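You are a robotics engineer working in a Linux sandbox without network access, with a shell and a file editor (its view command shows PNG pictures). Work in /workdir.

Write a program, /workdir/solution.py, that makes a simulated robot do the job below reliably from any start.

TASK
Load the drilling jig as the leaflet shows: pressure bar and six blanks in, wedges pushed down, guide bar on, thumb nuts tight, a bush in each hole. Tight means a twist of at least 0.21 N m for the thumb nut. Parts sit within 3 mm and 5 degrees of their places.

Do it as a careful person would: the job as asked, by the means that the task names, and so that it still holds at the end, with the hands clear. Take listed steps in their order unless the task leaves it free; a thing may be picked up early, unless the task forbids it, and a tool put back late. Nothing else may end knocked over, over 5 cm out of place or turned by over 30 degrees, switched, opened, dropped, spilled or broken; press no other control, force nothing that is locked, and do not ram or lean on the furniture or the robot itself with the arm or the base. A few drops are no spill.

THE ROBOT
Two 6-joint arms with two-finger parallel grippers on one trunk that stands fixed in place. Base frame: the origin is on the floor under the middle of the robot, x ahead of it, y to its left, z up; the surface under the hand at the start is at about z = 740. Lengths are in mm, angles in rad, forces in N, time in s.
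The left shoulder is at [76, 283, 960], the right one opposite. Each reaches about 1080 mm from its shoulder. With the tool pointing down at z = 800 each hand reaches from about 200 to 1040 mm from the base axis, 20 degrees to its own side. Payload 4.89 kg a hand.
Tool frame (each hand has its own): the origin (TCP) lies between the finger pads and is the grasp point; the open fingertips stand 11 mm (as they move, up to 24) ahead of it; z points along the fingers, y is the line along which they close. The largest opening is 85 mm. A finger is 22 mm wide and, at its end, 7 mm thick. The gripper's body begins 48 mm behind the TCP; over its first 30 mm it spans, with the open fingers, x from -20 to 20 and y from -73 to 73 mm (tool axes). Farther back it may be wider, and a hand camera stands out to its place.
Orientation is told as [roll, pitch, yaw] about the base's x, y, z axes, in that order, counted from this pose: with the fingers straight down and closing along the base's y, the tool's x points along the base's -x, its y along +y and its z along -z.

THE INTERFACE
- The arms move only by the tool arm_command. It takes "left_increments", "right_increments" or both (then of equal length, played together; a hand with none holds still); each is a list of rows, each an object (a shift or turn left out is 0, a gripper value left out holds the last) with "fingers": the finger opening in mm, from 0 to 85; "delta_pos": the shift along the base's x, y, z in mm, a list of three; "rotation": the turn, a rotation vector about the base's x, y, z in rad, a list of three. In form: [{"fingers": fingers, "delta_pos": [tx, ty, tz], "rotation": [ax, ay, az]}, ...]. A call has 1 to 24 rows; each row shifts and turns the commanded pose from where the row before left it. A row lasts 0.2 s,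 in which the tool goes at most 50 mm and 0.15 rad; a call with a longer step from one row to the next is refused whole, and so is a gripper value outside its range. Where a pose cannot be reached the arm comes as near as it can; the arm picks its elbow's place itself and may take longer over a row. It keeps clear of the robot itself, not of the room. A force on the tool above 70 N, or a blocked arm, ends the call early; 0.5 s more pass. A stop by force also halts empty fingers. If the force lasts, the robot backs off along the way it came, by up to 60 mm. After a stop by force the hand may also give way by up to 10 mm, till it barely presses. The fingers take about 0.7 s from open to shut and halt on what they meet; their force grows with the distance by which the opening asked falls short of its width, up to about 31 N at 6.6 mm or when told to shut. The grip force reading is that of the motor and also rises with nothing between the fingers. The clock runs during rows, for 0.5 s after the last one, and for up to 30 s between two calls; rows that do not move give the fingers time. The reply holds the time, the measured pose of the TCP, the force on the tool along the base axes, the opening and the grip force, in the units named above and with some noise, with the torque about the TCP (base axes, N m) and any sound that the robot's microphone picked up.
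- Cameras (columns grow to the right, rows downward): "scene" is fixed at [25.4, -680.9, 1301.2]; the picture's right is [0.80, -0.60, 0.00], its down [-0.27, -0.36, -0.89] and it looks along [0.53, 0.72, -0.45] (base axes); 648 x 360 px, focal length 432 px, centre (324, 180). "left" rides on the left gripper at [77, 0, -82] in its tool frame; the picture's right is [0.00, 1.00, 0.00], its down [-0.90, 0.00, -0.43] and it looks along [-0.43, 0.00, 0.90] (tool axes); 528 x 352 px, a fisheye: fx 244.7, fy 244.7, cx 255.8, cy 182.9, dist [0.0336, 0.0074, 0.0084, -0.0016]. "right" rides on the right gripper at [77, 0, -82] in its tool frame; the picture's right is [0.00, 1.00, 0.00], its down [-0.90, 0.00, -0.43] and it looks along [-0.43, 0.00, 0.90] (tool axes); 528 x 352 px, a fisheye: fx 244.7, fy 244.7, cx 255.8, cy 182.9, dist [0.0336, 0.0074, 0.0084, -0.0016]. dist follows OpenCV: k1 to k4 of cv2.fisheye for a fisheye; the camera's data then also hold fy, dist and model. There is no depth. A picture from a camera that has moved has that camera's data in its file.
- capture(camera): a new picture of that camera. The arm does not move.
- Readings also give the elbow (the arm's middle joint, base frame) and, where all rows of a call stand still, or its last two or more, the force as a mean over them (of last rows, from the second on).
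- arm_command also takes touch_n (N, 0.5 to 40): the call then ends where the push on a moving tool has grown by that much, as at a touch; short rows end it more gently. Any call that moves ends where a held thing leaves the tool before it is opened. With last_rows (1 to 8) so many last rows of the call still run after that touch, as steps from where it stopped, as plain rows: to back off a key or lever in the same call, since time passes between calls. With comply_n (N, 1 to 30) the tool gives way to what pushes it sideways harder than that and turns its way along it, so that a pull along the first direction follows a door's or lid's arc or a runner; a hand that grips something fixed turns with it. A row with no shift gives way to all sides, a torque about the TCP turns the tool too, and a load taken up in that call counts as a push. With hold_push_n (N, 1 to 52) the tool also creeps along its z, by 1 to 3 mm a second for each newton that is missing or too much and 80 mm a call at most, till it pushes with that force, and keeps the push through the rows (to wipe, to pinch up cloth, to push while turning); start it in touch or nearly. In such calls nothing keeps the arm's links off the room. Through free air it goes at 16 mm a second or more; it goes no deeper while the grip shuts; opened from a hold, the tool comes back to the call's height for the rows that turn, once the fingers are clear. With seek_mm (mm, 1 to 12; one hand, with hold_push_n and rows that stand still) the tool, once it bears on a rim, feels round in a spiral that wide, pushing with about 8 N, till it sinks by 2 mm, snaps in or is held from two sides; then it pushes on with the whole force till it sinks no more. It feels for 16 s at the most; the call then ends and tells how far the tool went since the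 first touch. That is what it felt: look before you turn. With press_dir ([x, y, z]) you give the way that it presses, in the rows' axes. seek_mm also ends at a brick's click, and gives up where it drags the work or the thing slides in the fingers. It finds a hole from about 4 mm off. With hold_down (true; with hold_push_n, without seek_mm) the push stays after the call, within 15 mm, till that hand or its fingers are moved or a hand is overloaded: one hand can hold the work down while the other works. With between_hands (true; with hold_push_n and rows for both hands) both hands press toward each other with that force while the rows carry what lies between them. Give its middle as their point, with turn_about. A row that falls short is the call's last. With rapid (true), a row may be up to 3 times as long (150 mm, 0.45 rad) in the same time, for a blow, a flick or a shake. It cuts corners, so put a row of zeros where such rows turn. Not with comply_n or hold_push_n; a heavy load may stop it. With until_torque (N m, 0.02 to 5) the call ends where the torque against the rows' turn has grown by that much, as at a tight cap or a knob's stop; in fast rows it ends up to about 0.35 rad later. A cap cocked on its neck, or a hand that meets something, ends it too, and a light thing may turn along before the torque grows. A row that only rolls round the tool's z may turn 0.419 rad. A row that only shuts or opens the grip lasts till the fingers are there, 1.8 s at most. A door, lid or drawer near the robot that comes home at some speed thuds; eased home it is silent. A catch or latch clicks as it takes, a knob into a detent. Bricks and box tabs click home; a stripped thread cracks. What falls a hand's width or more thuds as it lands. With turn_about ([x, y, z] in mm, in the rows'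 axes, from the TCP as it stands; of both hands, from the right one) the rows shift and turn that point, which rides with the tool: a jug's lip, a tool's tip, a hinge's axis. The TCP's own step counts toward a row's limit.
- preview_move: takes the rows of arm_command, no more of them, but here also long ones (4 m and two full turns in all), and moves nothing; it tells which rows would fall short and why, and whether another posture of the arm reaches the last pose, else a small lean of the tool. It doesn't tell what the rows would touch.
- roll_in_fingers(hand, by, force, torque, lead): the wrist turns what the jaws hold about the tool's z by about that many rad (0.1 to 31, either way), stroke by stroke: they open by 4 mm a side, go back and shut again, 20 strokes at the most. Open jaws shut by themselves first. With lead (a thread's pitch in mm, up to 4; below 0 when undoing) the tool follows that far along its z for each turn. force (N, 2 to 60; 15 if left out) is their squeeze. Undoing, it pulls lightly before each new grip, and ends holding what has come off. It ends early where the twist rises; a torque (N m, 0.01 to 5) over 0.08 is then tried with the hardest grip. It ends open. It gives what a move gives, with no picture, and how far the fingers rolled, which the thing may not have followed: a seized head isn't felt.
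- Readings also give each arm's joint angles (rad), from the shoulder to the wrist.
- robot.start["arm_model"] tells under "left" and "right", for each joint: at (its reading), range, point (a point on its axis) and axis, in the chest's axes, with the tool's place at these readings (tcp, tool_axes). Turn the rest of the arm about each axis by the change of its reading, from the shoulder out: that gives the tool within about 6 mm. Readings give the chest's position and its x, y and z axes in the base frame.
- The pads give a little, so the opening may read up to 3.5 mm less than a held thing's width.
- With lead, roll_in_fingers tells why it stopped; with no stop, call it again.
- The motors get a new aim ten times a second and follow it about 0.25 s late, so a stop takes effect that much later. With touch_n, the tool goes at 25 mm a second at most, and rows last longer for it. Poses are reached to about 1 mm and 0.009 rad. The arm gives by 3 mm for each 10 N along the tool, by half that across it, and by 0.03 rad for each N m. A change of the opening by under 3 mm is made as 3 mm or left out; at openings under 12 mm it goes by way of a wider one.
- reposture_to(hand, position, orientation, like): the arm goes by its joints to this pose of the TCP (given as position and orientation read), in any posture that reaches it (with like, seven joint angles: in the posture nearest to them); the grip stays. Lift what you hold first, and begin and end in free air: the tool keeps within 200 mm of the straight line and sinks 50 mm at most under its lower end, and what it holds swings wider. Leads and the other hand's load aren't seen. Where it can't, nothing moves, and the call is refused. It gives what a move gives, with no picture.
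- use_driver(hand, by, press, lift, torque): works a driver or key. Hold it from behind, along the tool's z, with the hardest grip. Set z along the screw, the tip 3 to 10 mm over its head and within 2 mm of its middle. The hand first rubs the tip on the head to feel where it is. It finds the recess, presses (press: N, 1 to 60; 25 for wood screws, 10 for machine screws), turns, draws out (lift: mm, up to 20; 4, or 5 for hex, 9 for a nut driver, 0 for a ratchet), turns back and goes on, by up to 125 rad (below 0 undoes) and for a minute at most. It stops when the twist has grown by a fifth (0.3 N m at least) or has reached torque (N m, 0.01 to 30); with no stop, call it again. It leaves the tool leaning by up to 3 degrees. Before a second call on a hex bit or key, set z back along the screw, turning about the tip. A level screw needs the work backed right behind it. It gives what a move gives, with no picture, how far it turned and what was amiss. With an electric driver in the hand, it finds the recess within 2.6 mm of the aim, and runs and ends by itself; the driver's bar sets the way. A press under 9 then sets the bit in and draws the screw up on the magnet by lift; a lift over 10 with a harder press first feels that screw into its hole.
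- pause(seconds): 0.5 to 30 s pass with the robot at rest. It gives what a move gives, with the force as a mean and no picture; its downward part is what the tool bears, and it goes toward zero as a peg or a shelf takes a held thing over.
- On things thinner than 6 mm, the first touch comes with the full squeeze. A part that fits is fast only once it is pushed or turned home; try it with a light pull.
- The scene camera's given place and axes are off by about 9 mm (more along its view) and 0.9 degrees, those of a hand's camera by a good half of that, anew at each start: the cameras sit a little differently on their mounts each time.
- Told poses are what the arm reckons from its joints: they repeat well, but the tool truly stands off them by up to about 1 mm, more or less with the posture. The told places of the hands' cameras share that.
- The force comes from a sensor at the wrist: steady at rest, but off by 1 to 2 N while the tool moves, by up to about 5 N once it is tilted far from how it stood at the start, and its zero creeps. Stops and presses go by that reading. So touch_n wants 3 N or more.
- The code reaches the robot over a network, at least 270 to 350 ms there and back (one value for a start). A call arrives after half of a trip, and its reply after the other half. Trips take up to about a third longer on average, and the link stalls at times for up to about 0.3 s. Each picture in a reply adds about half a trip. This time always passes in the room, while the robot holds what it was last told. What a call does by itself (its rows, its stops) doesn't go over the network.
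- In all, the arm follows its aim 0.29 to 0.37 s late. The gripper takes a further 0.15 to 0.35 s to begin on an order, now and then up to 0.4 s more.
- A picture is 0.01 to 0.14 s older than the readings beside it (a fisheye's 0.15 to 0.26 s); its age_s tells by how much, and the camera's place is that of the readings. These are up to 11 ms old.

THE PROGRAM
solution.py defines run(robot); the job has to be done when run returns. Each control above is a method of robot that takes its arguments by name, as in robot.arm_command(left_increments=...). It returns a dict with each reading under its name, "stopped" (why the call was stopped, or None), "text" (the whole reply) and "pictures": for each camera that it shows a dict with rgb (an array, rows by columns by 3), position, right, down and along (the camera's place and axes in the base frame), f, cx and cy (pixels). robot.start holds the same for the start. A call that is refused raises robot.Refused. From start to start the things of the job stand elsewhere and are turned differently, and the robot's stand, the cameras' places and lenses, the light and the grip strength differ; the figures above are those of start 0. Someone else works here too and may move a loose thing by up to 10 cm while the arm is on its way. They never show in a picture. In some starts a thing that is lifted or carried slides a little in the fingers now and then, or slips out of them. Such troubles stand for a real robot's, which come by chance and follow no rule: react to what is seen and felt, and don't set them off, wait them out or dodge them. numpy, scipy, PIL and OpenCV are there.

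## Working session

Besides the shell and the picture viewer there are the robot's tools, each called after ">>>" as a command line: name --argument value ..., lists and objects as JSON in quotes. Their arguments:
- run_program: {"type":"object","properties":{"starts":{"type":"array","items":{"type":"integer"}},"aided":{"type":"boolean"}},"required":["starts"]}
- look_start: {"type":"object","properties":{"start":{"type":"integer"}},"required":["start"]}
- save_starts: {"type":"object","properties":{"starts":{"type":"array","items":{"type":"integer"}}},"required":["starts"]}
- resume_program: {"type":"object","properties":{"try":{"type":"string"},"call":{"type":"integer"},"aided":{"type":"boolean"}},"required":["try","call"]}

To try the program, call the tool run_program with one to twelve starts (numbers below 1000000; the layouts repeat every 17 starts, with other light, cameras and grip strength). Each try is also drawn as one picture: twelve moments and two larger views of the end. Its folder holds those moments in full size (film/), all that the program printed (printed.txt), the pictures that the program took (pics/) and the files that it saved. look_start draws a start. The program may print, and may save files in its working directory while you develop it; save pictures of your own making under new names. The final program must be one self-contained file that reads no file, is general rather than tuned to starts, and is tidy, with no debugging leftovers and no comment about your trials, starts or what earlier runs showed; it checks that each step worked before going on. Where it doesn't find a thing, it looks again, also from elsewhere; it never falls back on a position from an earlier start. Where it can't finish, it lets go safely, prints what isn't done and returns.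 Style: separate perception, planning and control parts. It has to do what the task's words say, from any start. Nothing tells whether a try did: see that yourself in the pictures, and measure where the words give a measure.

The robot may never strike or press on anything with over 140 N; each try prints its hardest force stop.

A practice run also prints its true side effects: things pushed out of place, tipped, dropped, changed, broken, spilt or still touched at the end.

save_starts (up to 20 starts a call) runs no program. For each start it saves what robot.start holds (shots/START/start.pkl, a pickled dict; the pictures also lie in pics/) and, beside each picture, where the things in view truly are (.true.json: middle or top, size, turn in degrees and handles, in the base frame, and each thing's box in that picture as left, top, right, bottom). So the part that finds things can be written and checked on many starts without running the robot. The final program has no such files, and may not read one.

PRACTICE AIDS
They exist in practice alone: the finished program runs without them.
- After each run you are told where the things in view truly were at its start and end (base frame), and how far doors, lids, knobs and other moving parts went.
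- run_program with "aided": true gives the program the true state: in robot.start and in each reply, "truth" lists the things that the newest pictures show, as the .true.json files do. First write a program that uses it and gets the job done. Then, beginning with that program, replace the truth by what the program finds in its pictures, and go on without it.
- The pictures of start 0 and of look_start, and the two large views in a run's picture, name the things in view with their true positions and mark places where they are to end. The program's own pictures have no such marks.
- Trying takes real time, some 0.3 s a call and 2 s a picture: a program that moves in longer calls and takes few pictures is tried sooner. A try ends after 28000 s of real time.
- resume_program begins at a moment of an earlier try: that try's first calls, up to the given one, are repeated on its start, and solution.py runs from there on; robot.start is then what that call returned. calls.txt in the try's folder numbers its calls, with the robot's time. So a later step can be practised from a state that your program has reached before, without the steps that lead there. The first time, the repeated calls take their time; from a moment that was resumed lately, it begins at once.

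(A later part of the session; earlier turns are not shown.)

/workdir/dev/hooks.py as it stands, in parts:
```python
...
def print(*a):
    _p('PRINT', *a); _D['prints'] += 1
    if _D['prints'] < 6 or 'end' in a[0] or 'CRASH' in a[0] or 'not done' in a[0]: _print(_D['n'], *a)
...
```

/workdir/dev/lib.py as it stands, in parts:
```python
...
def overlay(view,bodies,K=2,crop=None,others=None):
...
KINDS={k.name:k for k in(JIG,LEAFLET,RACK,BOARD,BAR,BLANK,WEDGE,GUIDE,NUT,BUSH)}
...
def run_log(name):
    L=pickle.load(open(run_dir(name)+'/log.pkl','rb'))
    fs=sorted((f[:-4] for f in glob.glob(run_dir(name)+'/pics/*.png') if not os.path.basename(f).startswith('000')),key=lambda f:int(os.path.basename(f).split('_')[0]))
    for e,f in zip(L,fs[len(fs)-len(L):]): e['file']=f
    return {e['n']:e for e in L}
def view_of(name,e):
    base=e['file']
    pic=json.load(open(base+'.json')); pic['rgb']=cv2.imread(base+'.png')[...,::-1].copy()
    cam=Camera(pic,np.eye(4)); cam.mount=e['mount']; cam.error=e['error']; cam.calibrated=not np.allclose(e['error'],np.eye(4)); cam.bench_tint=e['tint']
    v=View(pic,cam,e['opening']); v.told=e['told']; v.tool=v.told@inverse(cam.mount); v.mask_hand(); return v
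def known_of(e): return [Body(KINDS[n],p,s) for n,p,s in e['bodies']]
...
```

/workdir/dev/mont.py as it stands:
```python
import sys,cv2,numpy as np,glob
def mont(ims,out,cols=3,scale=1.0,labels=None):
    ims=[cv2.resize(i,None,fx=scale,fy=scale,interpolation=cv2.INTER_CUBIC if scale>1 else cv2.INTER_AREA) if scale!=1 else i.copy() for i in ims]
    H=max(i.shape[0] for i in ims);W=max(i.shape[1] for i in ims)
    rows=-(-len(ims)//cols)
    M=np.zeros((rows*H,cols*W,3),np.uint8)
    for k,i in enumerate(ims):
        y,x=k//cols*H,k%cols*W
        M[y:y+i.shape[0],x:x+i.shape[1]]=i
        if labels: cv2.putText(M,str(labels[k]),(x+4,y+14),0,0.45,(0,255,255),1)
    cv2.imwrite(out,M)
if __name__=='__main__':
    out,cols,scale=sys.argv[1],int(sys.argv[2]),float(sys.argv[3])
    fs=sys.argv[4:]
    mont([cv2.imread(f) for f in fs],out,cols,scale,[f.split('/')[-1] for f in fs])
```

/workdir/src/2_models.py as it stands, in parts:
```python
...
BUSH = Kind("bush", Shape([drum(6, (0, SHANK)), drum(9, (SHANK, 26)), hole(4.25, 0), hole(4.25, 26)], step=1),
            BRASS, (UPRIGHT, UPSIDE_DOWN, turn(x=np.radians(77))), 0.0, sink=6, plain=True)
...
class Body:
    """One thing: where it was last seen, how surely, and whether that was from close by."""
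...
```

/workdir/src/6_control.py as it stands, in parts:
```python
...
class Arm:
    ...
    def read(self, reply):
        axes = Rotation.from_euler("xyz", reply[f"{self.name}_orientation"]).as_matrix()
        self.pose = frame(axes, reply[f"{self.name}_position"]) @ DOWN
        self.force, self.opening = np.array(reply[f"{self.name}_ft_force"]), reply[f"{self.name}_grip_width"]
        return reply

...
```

```bash
cd /workdir; for s in 44 55; do echo == $s; grep -E "PLAN|PRINT|found|foreign|fixture|!" runs/049_start$s/log.txt | grep -vE "PLAN (blank|wedge)" | cut -c1-210; done
```

```text
== 44
[18 31s] fixture jig 0.52 [644.7  16.3 734.3] -89.6
[18 31s] fixture leaflet 0.64 [769.8 134.4 735.9] -6.2
[43 89s] fixture rack 0.56 [563.3 263.6 740. ] -91.4
[43 89s] fixture bush board 0.68 [ 652.7 -284.6  740. ] -0.0
[43 89s] found pressure bar 0.82[536.  10.]z1 0.41[547.  10.]z0 0.32[609. 450.]z1 0.32[592. 419.]z0
[43 89s] found guide bar 0.84[463. -41.]z1 0.33[756. 115.]z0
[43 89s] found thumb nut 0.70[ 500. -250.]z1 0.62[ 469. -404.]z1
[43 89s] found bush 0.76[707.  29.]z1 0.68[ 645. -187.]z1 0.65[ 717. -186.]z1 0.59[ 814. -162.]z1 0.57[ 810. -335.]z1 0.47[695. -84.]z0
[48 132s] found bush 0.57[696. -85.]z0
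[48 132s]    foreign False [696.1 -84.8 748.7]
[48 132s] PLAN bush  right put_aside from [707.4  29.2 753. ] cost 0.0 0.1 0.1 yaw -0>-10 slant 0>0 open 32 28
[61 163s] PLAN bush  right put_aside from [696.1 -84.8 748.7] cost 0.8 0.2 0.1 yaw -5>0 slant 10>0 open 32 28
[71 188s] found bush 0.79[ 717. -187.]z1 0.78[ 645. -188.]z1 0.72[ 814. -162.]z1 0.57[696. -85.]z0
[71 188s]    foreign False [ 717.5 -186.7  753. ]
[71 188s]    foreign False [ 645.2 -187.6  753. ]
[71 188s]    foreign False [ 814.4 -162.3  753. ]
[71 188s]    foreign False [696.3 -85.2 748.7]
[71 188s] PLAN bush  right put_aside from [696.3 -85.2 748.7] cost 0.8 0.2 0.1 yaw -4>0 slant 10>0 open 32 28
[80 214s] found bush 0.78[ 718. -187.]z1 0.78[ 645. -187.]z1 0.71[ 814. -162.]z1 0.59[696. -85.]z0
[80 214s]    foreign False [ 717.8 -186.5  753. ]
[80 214s]    foreign False [ 645.  -187.5  753. ]
[80 214s]    foreign False [ 814.5 -162.1  753. ]
[80 214s]    foreign False [696.4 -84.9 748.7]
[80 214s] PLAN bush  right put_aside from [696.4 -84.9 748.7] cost 0.8 0.2 0.1 yaw -5>0 slant 10>0 open 32 28
[89 239s] found bush 0.79[ 645. -188.]z1 0.78[ 718. -187.]z1 0.71[ 815. -163.]z1 0.57[696. -85.]z0
[89 239s]    foreign False [ 645.  -187.6  753. ]
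[89 239s]    foreign False [ 717.6 -186.8  753. ]
[89 239s]    foreign False [ 814.5 -162.5  753. ]
[89 239s]    foreign False [696.  -85.  748.7]
[89 239s] PLAN bush  right put_aside from [696.  -85.  748.7] cost 1.1 0.2 0.1 yaw -5>0 slant 10>0 open 32 28
[98 264s] found bush 0.79[ 645. -187.]z1 0.77[ 717. -187.]z1 0.73[ 814. -162.]z1 0.57[696. -85.]z0
[98 264s]    foreign False [ 644.7 -187.4  753. ]
[98 264s]    foreign False [ 717.2 -186.6  753. ]
[98 264s]    foreign False [ 814.3 -162.4  753. ]
[98 264s]    foreign False [695.9 -84.9 748.7]
[98 264s] PLAN bush  right put_aside from [695.9 -84.9 748.7] cost 1.1 0.2 0.1 yaw -5>0 slant 10>0 open 32 28
[107 290s] found bush 0.79[ 717. -187.]z1 0.78[ 645. -187.]z1 0.73[ 814. -162.]z1 0.58[696. -85.]z0
[107 290s]    foreign False [ 717.3 -186.5  753. ]
[107 290s]    foreign False [ 644.9 -187.   753. ]
[107 290s]    foreign False [ 814.4 -162.1  753. ]
[107 290s]    foreign False [696.4 -84.9 748.7]
[107 290s] PLAN bush  right put_aside from [696.4 -84.9 748.7] cost 0.8 0.2 0.1 yaw -5>0 slant 10>0 open 32 28
[116 314s] found bush 0.79[ 645. -187.]z1 0.78[ 717. -187.]z1 0.73[ 814. -162.]z1 0.58[696. -85.]z0
[116 314s]    foreign False [ 645.  -187.4  753. ]
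[116 314s]    foreign False [ 717.5 -186.7  753. ]
[116 314s]    foreign False [ 814.4 -162.3  753. ]
[116 314s]    foreign False [696.3 -84.9 748.7]
[116 314s] PLAN bush  right put_aside from [696.3 -84.9 748.7] cost 0.8 0.2 0.1 yaw -5>0 slant 10>0 open 32 28
[125 338s] found bush 0.79[ 718. -186.]z1 0.79[ 645. -187.]z1 0.73[ 814. -162.]z1 0.57[696. -85.]z0
[125 338s]    foreign False [ 717.6 -186.4  753. ]
[125 338s]    foreign False [ 645.2 -187.1  753. ]
[125 338s]    foreign False [ 814.4 -162.1  753. ]
[125 338s]    foreign False [696.1 -84.9 748.7]
[125 338s] PLAN bush  right put_aside from [696.1 -84.9 748.7] cost 1.1 0.2 0.1 yaw -4>0 slant 10>0 open 32 28
[134 363s] found bush 0.79[ 645. -187.]z1 0.77[ 718. -187.]z1 0.72[ 814. -162.]z1 0.57[696. -85.]z0
[134 363s]    foreign False [ 645.  -187.4  753. ]
[134 363s]    foreign False [ 718.1 -187.   753. ]
[134 363s]    foreign False [ 814.3 -162.1  753. ]
[134 363s]    foreign False [696.3 -84.8 748.7]
[134 363s] PLAN bush  right put_aside from [696.3 -84.8 748.7] cost 0.8 0.2 0.1 yaw -5>0 slant 10>0 open 32 28
[143 388s] found bush 0.79[ 645. -187.]z1 0.78[ 718. -186.]z1 0.72[ 814. -162.]z1 0.58[696. -85.]z0
[143 388s]    foreign False [ 645.1 -187.4  753. ]
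[143 388s]    foreign False [ 717.5 -186.5  753. ]
[143 388s]    foreign False [ 814.2 -162.3  753. ]
[143 388s]    foreign False [696.3 -84.8 748.7]
[143 388s] PLAN bush  right put_aside from [696.3 -84.8 748.7] cost 0.8 0.2 0.1 yaw -5>0 slant 10>0 open 32 28
[152 413s] found bush 0.78[ 645. -187.]z1 0.78[ 718. -187.]z1 0.73[ 814. -162.]z1 0.57[696. -85.]z0
[152 413s]    foreign False [ 645.1 -187.   753. ]
[152 413s]    foreign False [ 717.5 -186.5  753. ]
[152 413s]    foreign False [ 814.2 -162.1  753. ]
[152 413s]    foreign False [695.8 -84.9 748.7]
[152 413s] PLAN pressure bar 0 right seat from [535.9   9.9 765. ] cost 0.0 0.3 0.5 yaw -89>-90 slant 0>0 open 32 28
[336 873s] PLAN guide bar 0 right seat from [462.9 -41.2 748. ] cost 0.0 0.1 0.3 yaw 92>90 slant 0>0 open 44 40
[353 918s] PLAN thumb nut -135.1 right seat from [ 500.1 -250.   750. ] cost 0.0 0.1 0.2 yaw 8>0 slant 0>0 open 43.7 39.7
[365 949s]    ! arm_command stopped in row 3 (right hand): it sank and bears again, or is held from two sides; the commanded pose is now the measured one ['the right tool went since the first touch: [-0.1, -0.1
[366 1018s]    ! roll_in_fingers None ['fingers rolled: 17.802', 'strokes: 7']
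[367 1085s]    ! roll_in_fingers None ['fingers rolled: 15.708', 'strokes: 6']
[368 1122s]    ! roll_in_fingers the twist at the wrist rose to the torque asked for ['fingers rolled: 4.451', 'strokes: 4']
[370 1125s] PLAN thumb nut 135.1 right seat from [ 469.  -403.7  750. ] cost 0.0 0.1 0.2 yaw -1>0 slant 0>0 open 43.7 39.7
[382 1158s]    ! arm_command stopped in row 3 (right hand): it sank and bears again, or is held from two sides; the commanded pose is now the measured one ['the right tool went since the first touch: [0.0, 0.0,
[383 1227s]    ! roll_in_fingers None ['fingers rolled: 18.151', 'strokes: 7']
[384 1294s]    ! roll_in_fingers None ['fingers rolled: 15.708', 'strokes: 6']
[385 1331s]    ! roll_in_fingers the twist at the wrist rose to the torque asked for ['fingers rolled: 3.997', 'strokes: 4']
[387 1334s] PLAN bush -85 right seat from [ 640. -480.  753.] cost 0.0 0.1 0.3 yaw -20>0 slant 0>0 open 32 28
[402 1368s] PLAN bush -51 right seat from [ 645.1 -187.   753. ] cost 0.0 0.7 0.4 yaw -130>-120 slant 0>0 open 32 28
[421 1425s] PLAN bush -17 right seat from [ 717.5 -186.5  753. ] cost 0.0 0.1 0.4 yaw 10>50 slant 0>0 open 32 28
[437 1465s] PLAN bush 17 right seat from [ 814.2 -162.1  753. ] cost 0.0 0.1 0.3 yaw 40>50 slant 0>0 open 32 28
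[455 1513s] PLAN bush 51 right seat from [ 810.  -334.5  753. ] cost 0.0 0.1 0.4 yaw -0>50 slant 0>0 open 32 28
[473 1562s] NOPLAN [('bush', array([695.8, -84.9, 748.7]))]
[473 1562s] PRINT trouble: there is no room to grip the bush
[473 1562s] NOPLAN [('bush', array([695.8, -84.9, 748.7]))]
[473 1562s] PRINT trouble: there is no room to grip the bush
[473 1562s] NOPLAN [('bush', array([695.8, -84.9, 748.7]))]
[473 1562s] PRINT trouble: there is no room to grip the bush
[473 1562s] NOPLAN [('bush', array([695.8, -84.9, 748.7]))]
[473 1562s] PRINT trouble: there is no room to grip the bush
[473 1562s] NOPLAN [('bush', array([695.8, -84.9, 748.7]))]
[473 1562s] PRINT trouble: there is no room to grip the bush
[475 1572s] PRINT not done: bush in place, last look
[475 1572s] PRINT end; cpu 120 seated 17
== 55
[18 28s] fixture jig 0.55 [634.1 -37.4 740. ] -89.6
[18 28s] fixture leaflet 0.72 [785.2  48.1 740.7] 4.5
[43 82s] fixture rack 0.57 [504.1 238.3 740. ] 94.7
[43 82s] fixture bush board 0.68 [ 653.  -335.4  740. ] -0.0
[43 82s] found pressure bar 0.84[ 437. -106.]z1 0.38[647. 413.]z0 0.37[609. 443.]z1 0.37[648. 367.]z0 0.34[613. 398.]z1
[43 82s] found guide bar 0.82[ 628. -240.]z1
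[43 82s] found thumb nut 0.71[ 539. -306.]z1 0.63[ 517. -443.]z1
[43 82s] found bush 0.73[716. -22.]z1 0.73[ 343. -254.]z1 0.69[ 733. -150.]z1 0.67[ 570. -404.]z1 0.63[ 776. -189.]z1 0.56[ 888. -325.]z1
[43 82s] PLAN bush  right put_aside from [716.2 -22.4 753. ] cost 0.0 0.1 0.1 yaw 0>-10 slant 0>0 open 32 28
[51 130s] found bush 0.75[ 733. -149.]z1 0.54[ 711. -105.]z0
[51 130s]    foreign False [ 732.9 -148.8  753. ]
[51 130s]    foreign False [ 711.3 -105.   748.7]
[51 130s] NOPLAN [('bush', array([ 711.3, -105. ,  748.7]))]
[51 130s] PLAN pressure bar 0 right seat from [ 437.  -106.4  765. ] cost 0.0 0.1 0.6 yaw -1>90 slant 0>0 open 32 28
[221 535s] PLAN guide bar 0 right seat from [ 627.9 -240.4  748. ] cost 1.4 0.4 0.4 yaw -0>90 slant 0>0 open 44 40
[238 579s] PLAN thumb nut -135.1 right seat from [ 538.5 -305.8  750. ] cost 0.0 0.1 0.2 yaw 4>0 slant 0>0 open 43.7 39.7
[250 610s]    ! arm_command stopped in row 3 (right hand): it sank and bears again, or is held from two sides; the commanded pose is now the measured one ['the right tool went since the first touch: [0.0, 0.0, 
[251 676s]    ! roll_in_fingers None ['fingers rolled: 17.802', 'strokes: 7']
[252 740s]    ! roll_in_fingers None ['fingers rolled: 15.708', 'strokes: 6']
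[253 777s]    ! roll_in_fingers the twist at the wrist rose to the torque asked for ['fingers rolled: 4.102', 'strokes: 4']
[255 779s] PLAN thumb nut 135.1 right seat from [ 517.  -443.5  750. ] cost 0.0 0.1 0.2 yaw 1>0 slant 0>0 open 43.7 39.7
[267 810s]    ! arm_command stopped in row 3 (right hand): it sank and bears again, or is held from two sides; the commanded pose is now the measured one ['the right tool went since the first touch: [-0.9, 1.4,
[268 876s]    ! roll_in_fingers None ['fingers rolled: 18.151', 'strokes: 7']
[269 941s]    ! roll_in_fingers None ['fingers rolled: 15.708', 'strokes: 6']
[270 976s]    ! roll_in_fingers the twist at the wrist rose to the torque asked for ['fingers rolled: 4.102', 'strokes: 4']
[272 979s] PLAN bush -85 right seat from [ 732.9 -148.8  753. ] cost 0.0 0.2 0.4 yaw 140>40 slant 0>0 open 32 28
[286 1010s] PLAN bush -51 right seat from [ 343.3 -253.9  753. ] cost 0.0 0.1 0.4 yaw 10>50 slant 0>0 open 32 28
[300 1040s] PLAN bush -17 right seat from [ 570.  -404.2  753. ] cost 0.0 0.1 0.3 yaw 50>50 slant 0>0 open 32 28
[318 1087s] PLAN bush 17 right seat from [ 776.1 -189.3  753. ] cost 0.0 0.1 0.3 yaw 20>50 slant 0>0 open 32 28
[335 1126s] PLAN bush 51 right seat from [ 887.7 -325.3  753. ] cost 0.0 0.1 0.4 yaw -0>50 slant 0>0 open 32 28
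[349 1156s] NOPLAN [('bush', array([ 711.3, -105. ,  748.7]))]
[349 1156s] PRINT trouble: there is no room to grip the bush
[349 1156s] NOPLAN [('bush', array([ 711.3, -105. ,  748.7]))]
[349 1156s] PRINT trouble: there is no room to grip the bush
[349 1156s] NOPLAN [('bush', array([ 711.3, -105. ,  748.7]))]
[349 1156s] PRINT trouble: there is no room to grip the bush
[349 1156s] NOPLAN [('bush', array([ 711.3, -105. ,  748.7]))]
[349 1156s] PRINT trouble: there is no room to grip the bush
[349 1156s] NOPLAN [('bush', array([ 711.3, -105. ,  748.7]))]
[349 1156s] PRINT trouble: there is no room to grip the bush
[351 1172s] PRINT not done: bush in place, last look
[351 1172s] PRINT end; cpu 96 seated 17
```

```bash
cd /workdir; s=50; sed -n '1,32p' runs/049_start$s/log.txt | cut -c1-210; echo ...; awk -F'[][ ]' '$2>=335' runs/049_start$s/log.txt | grep -E "PLAN|PRINT|found|foreign|!|held|in seat" | cut -c1-230 | head -70; echo; echo == 61; grep -E "PLAN|PRINT|found|foreign|fixture|!" runs/049_start61/log.txt | grep -vE "PLAN (blank|wedge)" | cut -c1-210 | head -30
```

```text
[18 31s] fixture jig 0.54 [638.3  72.6 738.3] -90.2
[18 31s] fixture leaflet 0.73 [803.8  82.4 734.5] 0.4
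[30 58s] calibrated 6 0.56 [637.9  70.  740. ] -90.1 mount [ 4.4  4.1 -0.6] [ 0.2  0.3 -8.4]
[41 85s] calibrated 5 0.62 [637.8  70.6 740. ] -90.0 mount [ 2.7  2.4 -7.2] [ -4.8 -13.  -11.7]
[41 85s] fixture rack 0.55 [578.3 319.1 740. ] 98.8
[41 85s] racked b0.47 b0.50 w0.52 w0.55 b0.43 b0.41 b0.45 b0.51
[41 85s] fixture bush board 0.71 [ 652.9 -234.9  740. ] 179.9
[41 85s] found pressure bar 0.82[405.  61.]z1
[41 85s] found guide bar 0.81[ 619. -150.]z1
[41 85s] found thumb nut 0.76[ 403. -194.]z1 0.51[ 685. -331.]z1
[41 85s] found bush 0.69[763.  72.]z1 0.67[405. -43.]z1 0.66[ 542. -239.]z1 0.64[ 577. -359.]z1 0.63[ 600. -322.]z1 0.60[ 757. -304.]z1
[41 85s] PLAN pressure bar 0 right seat from [404.5  61.1 765. ] cost 0.0 0.1 0.6 yaw 8>90 slant 0>0 open 32 28
[43 120s]    fit1 pressure bar 0.90 d[1.  0.6 0. ] r[ 0.   0.  -0.1] err[0.5 1.7 0. ] tilt0
[45 125s]    feel False rest[ 0.9  0.7 -0.1] rot[-0.2  0.1  0. ] F[-0.4 -0.5  0. ] w32.3
[47 128s]    ! arm_command stopped in row 6 (right hand): the held thing left the tool; the commanded pose is now the measured one []
[47 128s] PRINT trouble: the right hand does not hold the pressure bar as it should
[55 146s] found pressure bar 0.86[405.  60.]z1 0.35[404.  72.]z1
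[55 146s]    fit3 pressure bar 0.10 d[ 4.6 -0.3  0.9] r[0.6 0.  0. ] err[213.9  10.3  20.9] tilt0
[55 146s]    fit3 pressure bar 0.10 d[ 1.9 -0.2  0.3] r[ 1.   0.1 -0. ] err[211.2  10.4  24.4] tilt0
[55 146s]    fit3 pressure bar 0.10 d[-1.  -0.3 -0.3] r[ 1.   0.1 -0. ] err[208.4  10.3  27.7] tilt0
[55 146s]    fit3 pressure bar 0.10 d[-4.2 -0.2 -0.8] r[ 1.   0.2 -0.1] err[205.2  10.4  31.2] tilt0
[55 146s]    fit3 pressure bar 0.09 d[ 7.1 -0.3  1.2] r[-0.9  0.3 -0. ] err[216.5  10.3  37.3] tilt0
[55 146s]    fit3 pressure bar 0.10 d[ 4.5 -0.5  0.8] r[ 0.1  0.3 -0.1] err[213.9  10.2  40.8] tilt0
[55 146s]    fit3 pressure bar 0.13 d[ 7.2 -0.5  1.8] r[-0.9  0.3 -0. ] err[216.6  10.1  45.8] tilt0
[55 146s]    fit3 pressure bar 0.14 d[ 3.3 -0.3  1.4] r[-1.1  0.3 -0.1] err[212.7  10.3  49.4] tilt0
[55 146s]    fit3 pressure bar 0.14 d[ 0.5 -0.2  0.1] r[-0.7  0.3 -0.1] err[209.9  10.4  52.1] tilt0
[55 146s]    fit3 pressure bar 0.13 d[-3.2 -0.  -0.4] r[-0.7  0.3 -0.1] err[206.2  10.6  55.6] tilt0
[55 146s]    fit3 pressure bar 0.19 d[ 8.  -0.7  1.5] r[-0.8  0.3 -0.1] err[217.4   9.9  61.5] tilt0
[55 146s]    fit3 pressure bar 0.19 d[ 3.7 -0.3  1.1] r[-1.3  0.3 -0.1] err[213.1  10.3  65.1] tilt0
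[55 146s]    fit3 pressure bar 0.18 d[ 0.7 -0.1 -0.2] r[-1.4  0.3 -0.1] err[210.1  10.6  67.8] tilt0
[55 146s]    in seat []
[55 146s]    foreign False [404.6  60.5 765. ]
...
[338 1182s]    held bush 0.57 w18.1 F[ 0.1 -0.4  0.6] T[5. 1. 2.]  err[0.6 0.4 0.4] tilt0
[345 1197s] PLAN bush 51 right seat from [ 599.6 -321.7  753. ] cost 0.0 0.1 0.4 yaw 0>50 slant 0>0 open 32 28
[351 1212s]    ! arm_command stopped in row 8 (right hand): the held thing left the tool; the commanded pose is now the measured one []
[351 1212s] PRINT trouble: the right hand does not hold the bush as it should
[359 1230s] found bush 0.63[ 600. -336.]z0
[359 1230s]    in seat []
[359 1230s]    foreign True [ 599.6 -335.6  748.7]
[359 1230s] PLAN bush 51 right seat from [ 757.3 -303.8  753. ] cost 0.0 0.1 0.4 yaw -0>50 slant 0>0 open 32 28
[368 1252s]    held bush 0.54 w18.1 F[ 0.1 -0.9  0.3] T[13.  0.  0.]  err[ 0.1  0.5 -0.2] tilt1
[392 1298s] found bush 0.57[ 600. -335.]z0
[392 1298s]    in seat []
[392 1298s]    foreign True [ 599.7 -335.4  748.7]
[410 1339s] found bush 0.62[ 600. -336.]z0
[410 1339s]    in seat []
[410 1339s]    foreign True [ 599.9 -335.5  748.7]
[428 1381s] found bush 0.57[ 599. -336.]z0
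[428 1381s]    in seat []
[428 1381s]    foreign True [ 599.2 -335.6  748.7]
[428 1381s] PRINT trouble: no bush is to be found
[446 1418s] found bush 0.58[ 600. -335.]z0
[446 1418s]    in seat []
[446 1418s]    foreign True [ 599.6 -335.4  748.7]
[464 1460s] found bush 0.61[ 600. -335.]z0
[464 1460s]    in seat []
[464 1460s]    foreign True [ 599.7 -335.4  748.7]
[482 1502s] found bush 0.56[ 599. -336.]z0
[482 1502s]    in seat []
[482 1502s]    foreign True [ 599.3 -335.6  748.7]
[482 1502s] PRINT trouble: no bush is to be found
[500 1538s] found bush 0.58[ 600. -336.]z0
[500 1538s]    in seat []
[500 1538s]    foreign True [ 599.9 -335.5  748.7]
[518 1580s] found bush 0.61[ 600. -335.]z0
[518 1580s]    in seat []
[518 1580s]    foreign True [ 599.7 -335.2  748.7]
[536 1622s] found bush 0.57[ 599. -336.]z0
[536 1622s]    in seat []
[536 1622s]    foreign True [ 599.3 -335.8  748.7]
[536 1622s] PRINT trouble: no bush is to be found
[554 1659s] found bush 0.57[ 600. -335.]z0
[554 1659s]    in seat []
[554 1659s]    foreign True [ 599.7 -335.4  748.7]
[572 1700s] found bush 0.60[ 600. -336.]z0
[572 1700s]    in seat []
[572 1700s]    foreign True [ 599.8 -336.   748.7]
[590 1741s] found bush 0.55[ 599. -336.]z0
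[590 1741s]    in seat []
[590 1741s]    foreign True [ 599.4 -335.8  748.7]
[590 1741s] PRINT trouble: no bush is to be found
[608 1778s] found bush 0.58[ 600. -336.]z0
[608 1778s]    in seat []
[608 1778s]    foreign True [ 599.6 -335.5  748.7]
[626 1819s] found bush 0.61[ 600. -335.]z0
[626 1819s]    in seat []
[626 1819s]    foreign True [ 599.8 -335.1  748.7]
[644 1860s] found bush 0.57[ 599. -336.]z0
[644 1860s]    in seat []
[644 1860s]    foreign True [ 599.4 -335.6  748.7]
[644 1860s] PRINT trouble: no bush is to be found
[646 1872s] PRINT not done: bush in place, last look
[646 1872s] PRINT end; cpu 170 seated 17

== 61
[18 31s] fixture jig 0.54 [635.2  17.3 739.8] -90.1
[18 31s] fixture leaflet 0.64 [760.3 134.3 744.1] -6.9
[43 89s] fixture rack 0.57 [564.3 264.1 740. ] 88.5
[43 89s] fixture bush board 0.66 [ 653.1 -284.1  740. ] 0.0
[43 89s] found pressure bar 0.84[537.  10.]z1 0.45[550.  10.]z0 0.32[591. 419.]z0 0.30[610. 450.]z1
[43 89s] found guide bar 0.83[463. -40.]z1
[43 89s] found thumb nut 0.69[ 500. -249.]z1 0.62[ 469. -403.]z1
[43 89s] found bush 0.74[708.  30.]z1 0.64[ 645. -187.]z1 0.62[ 717. -186.]z1 0.56[ 814. -162.]z1 0.54[ 810. -334.]z1 0.48[696. -84.]z0
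[48 131s] found bush 0.60[697. -83.]z0
[48 131s]    foreign False [696.9 -83.4 748.7]
[48 131s] PLAN bush  right put_aside from [708.   29.7 753. ] cost 0.0 0.1 0.1 yaw -0>-10 slant 0>0 open 32 28
[61 162s] PLAN bush  right put_aside from [696.9 -83.4 748.7] cost 1.1 0.2 0.1 yaw -5>0 slant 10>0 open 32 28
[75 197s] PLAN pressure bar 0 right seat from [536.6  10.5 765. ] cost 0.0 0.3 0.5 yaw -90>-90 slant 0>0 open 32 28
[250 638s] PLAN guide bar 0 right seat from [463.4 -40.3 748. ] cost 0.0 0.1 0.3 yaw 92>90 slant 0>0 open 44 40
[267 682s] PLAN thumb nut -135.1 right seat from [ 500.5 -249.   750. ] cost 0.0 0.1 0.2 yaw 7>0 slant 0>0 open 43.7 39.7
[279 715s]    ! arm_command stopped in row 3 (right hand): it sank and bears again, or is held from two sides; the commanded pose is now the measured one ['the right tool went since the first touch: [-0.4, -1.0
[280 783s]    ! roll_in_fingers None ['fingers rolled: 17.802', 'strokes: 7']
[281 848s]    ! roll_in_fingers None ['fingers rolled: 15.708', 'strokes: 6']
[282 885s]    ! roll_in_fingers the twist at the wrist rose to the torque asked for ['fingers rolled: 4.014', 'strokes: 4']
[284 888s] PLAN thumb nut 135.1 right seat from [ 469.5 -402.5  750. ] cost 0.0 0.1 0.2 yaw -1>0 slant 0>0 open 43.7 39.7
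[296 932s]    ! arm_command None ['the right tool went since the first touch: [-0.5, -0.3, -1.4]']
[300 1007s]    ! roll_in_fingers None ['fingers rolled: 18.151', 'strokes: 7']
[301 1075s]    ! roll_in_fingers None ['fingers rolled: 15.533', 'strokes: 6']
[302 1112s]    ! roll_in_fingers the twist at the wrist rose to the torque asked for ['fingers rolled: 4.014', 'strokes: 4']
[310 1128s] found bush 0.64[ 569. -422.]z0
[310 1128s]    foreign False [ 569.2 -422.2  748.7]
[310 1128s] PLAN bush -85 right seat from [ 640. -480.  753.] cost 0.0 0.1 0.3 yaw -20>0 slant 0>0 open 32 28
[329 1179s] PLAN bush  right put_aside from [ 569.2 -422.2  748.7] cost 0.8 0.4 0.2 yaw -1>-20 slant 46>31 open 32 28
[342 1214s] PLAN bush -51 right seat from [ 570. -480.  753.] cost 0.0 0.1 0.4 yaw -20>50 slant 0>0 open 32 28
[360 1257s] PLAN bush -17 right seat from [ 644.9 -186.8  753. ] cost 0.0 0.6 0.4 yaw -40>-50 slant 0>0 open 32 28
```

```bash
cd /workdir; grep -E "fit1 bush" runs/049_start44/log.txt | head -8;  grep -E "fit1 bush" runs/049_start61/log.txt | head -3; grep -h "foreign True" runs/*/log.txt -l; cat > /tmp/a.py <<'EOF'
exec(open('/workdir/dev/lib.py').read())
ims=[]
for name,n in (('049_start44',63),('049_start44',73),('049_start61',63)):
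    L=run_log(name); n=min(k for k in L if k>=n); e=L[n]; v=view_of(name,e); B=[Body(KINDS[k],b,s) for k,a,b,s in e['fits']]
    print(name,n,[b.score for b in B])
    ims.append(overlay(v,B,2,others=[b for b in known_of(e) if b.kind is not BUSH]))
mont(ims,'/tmp/o.png',2,1.0,['44','44b','61'])
EOF
python3 /tmp/a.py
```

```text
[50 136s]    fit1 bush 0.81 d[ 0.2 -0.3  0. ] r[0. 0. 0.] err[-0.4 -0.1  0. ] tilt0
[64 171s]    fit1 bush 0.00 d[0. 0. 0.] r[0. 0. 0.] err[-0.9  0.2  0.7] tilt77
[73 196s]    fit1 bush 0.00 d[0. 0. 0.] r[0. 0. 0.] err[-0.7 -0.2  0.7] tilt77
[82 222s]    fit1 bush 0.00 d[0. 0. 0.] r[0. 0. 0.] err[-0.6  0.1  0.7] tilt77
[91 247s]    fit1 bush 0.00 d[-1.   1.3  0. ] r[ 0.  -0.2 -0. ] err[-1.9  1.3  0.7] tilt77
[100 272s]    fit1 bush 0.00 d[-1.1  3.6  0. ] r[-0.   1.3  0.3] err[-2.2  3.8  0.7] tilt77
[109 297s]    fit1 bush 0.00 d[0. 0. 0.] r[0. 0. 0.] err[-0.6  0.1  0.7] tilt77
[118 322s]    fit1 bush 0.00 d[0. 0. 0.] r[0. 0. 0.] err[-0.7  0.1  0.7] tilt77
[50 135s]    fit1 bush 0.71 d[0.6 0.7 0. ] r[0. 0. 0.] err[0.6 1.4 0. ] tilt0
[64 170s]    fit1 bush 0.55 d[-0.2  1.4  0. ] r[0.  1.9 0.4] err[-0.3  3.   0.7] tilt77
[312 1133s]    fit1 bush 0.74 d[-0.9  0.5  0. ] r[0. 0. 0.] err[1.1 0.5 0. ] tilt0
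runs/049_start50/log.txt
049_start44 64 [0.0]
049_start44 73 [0.0]
049_start61 64 [0.5485726066692126]
```

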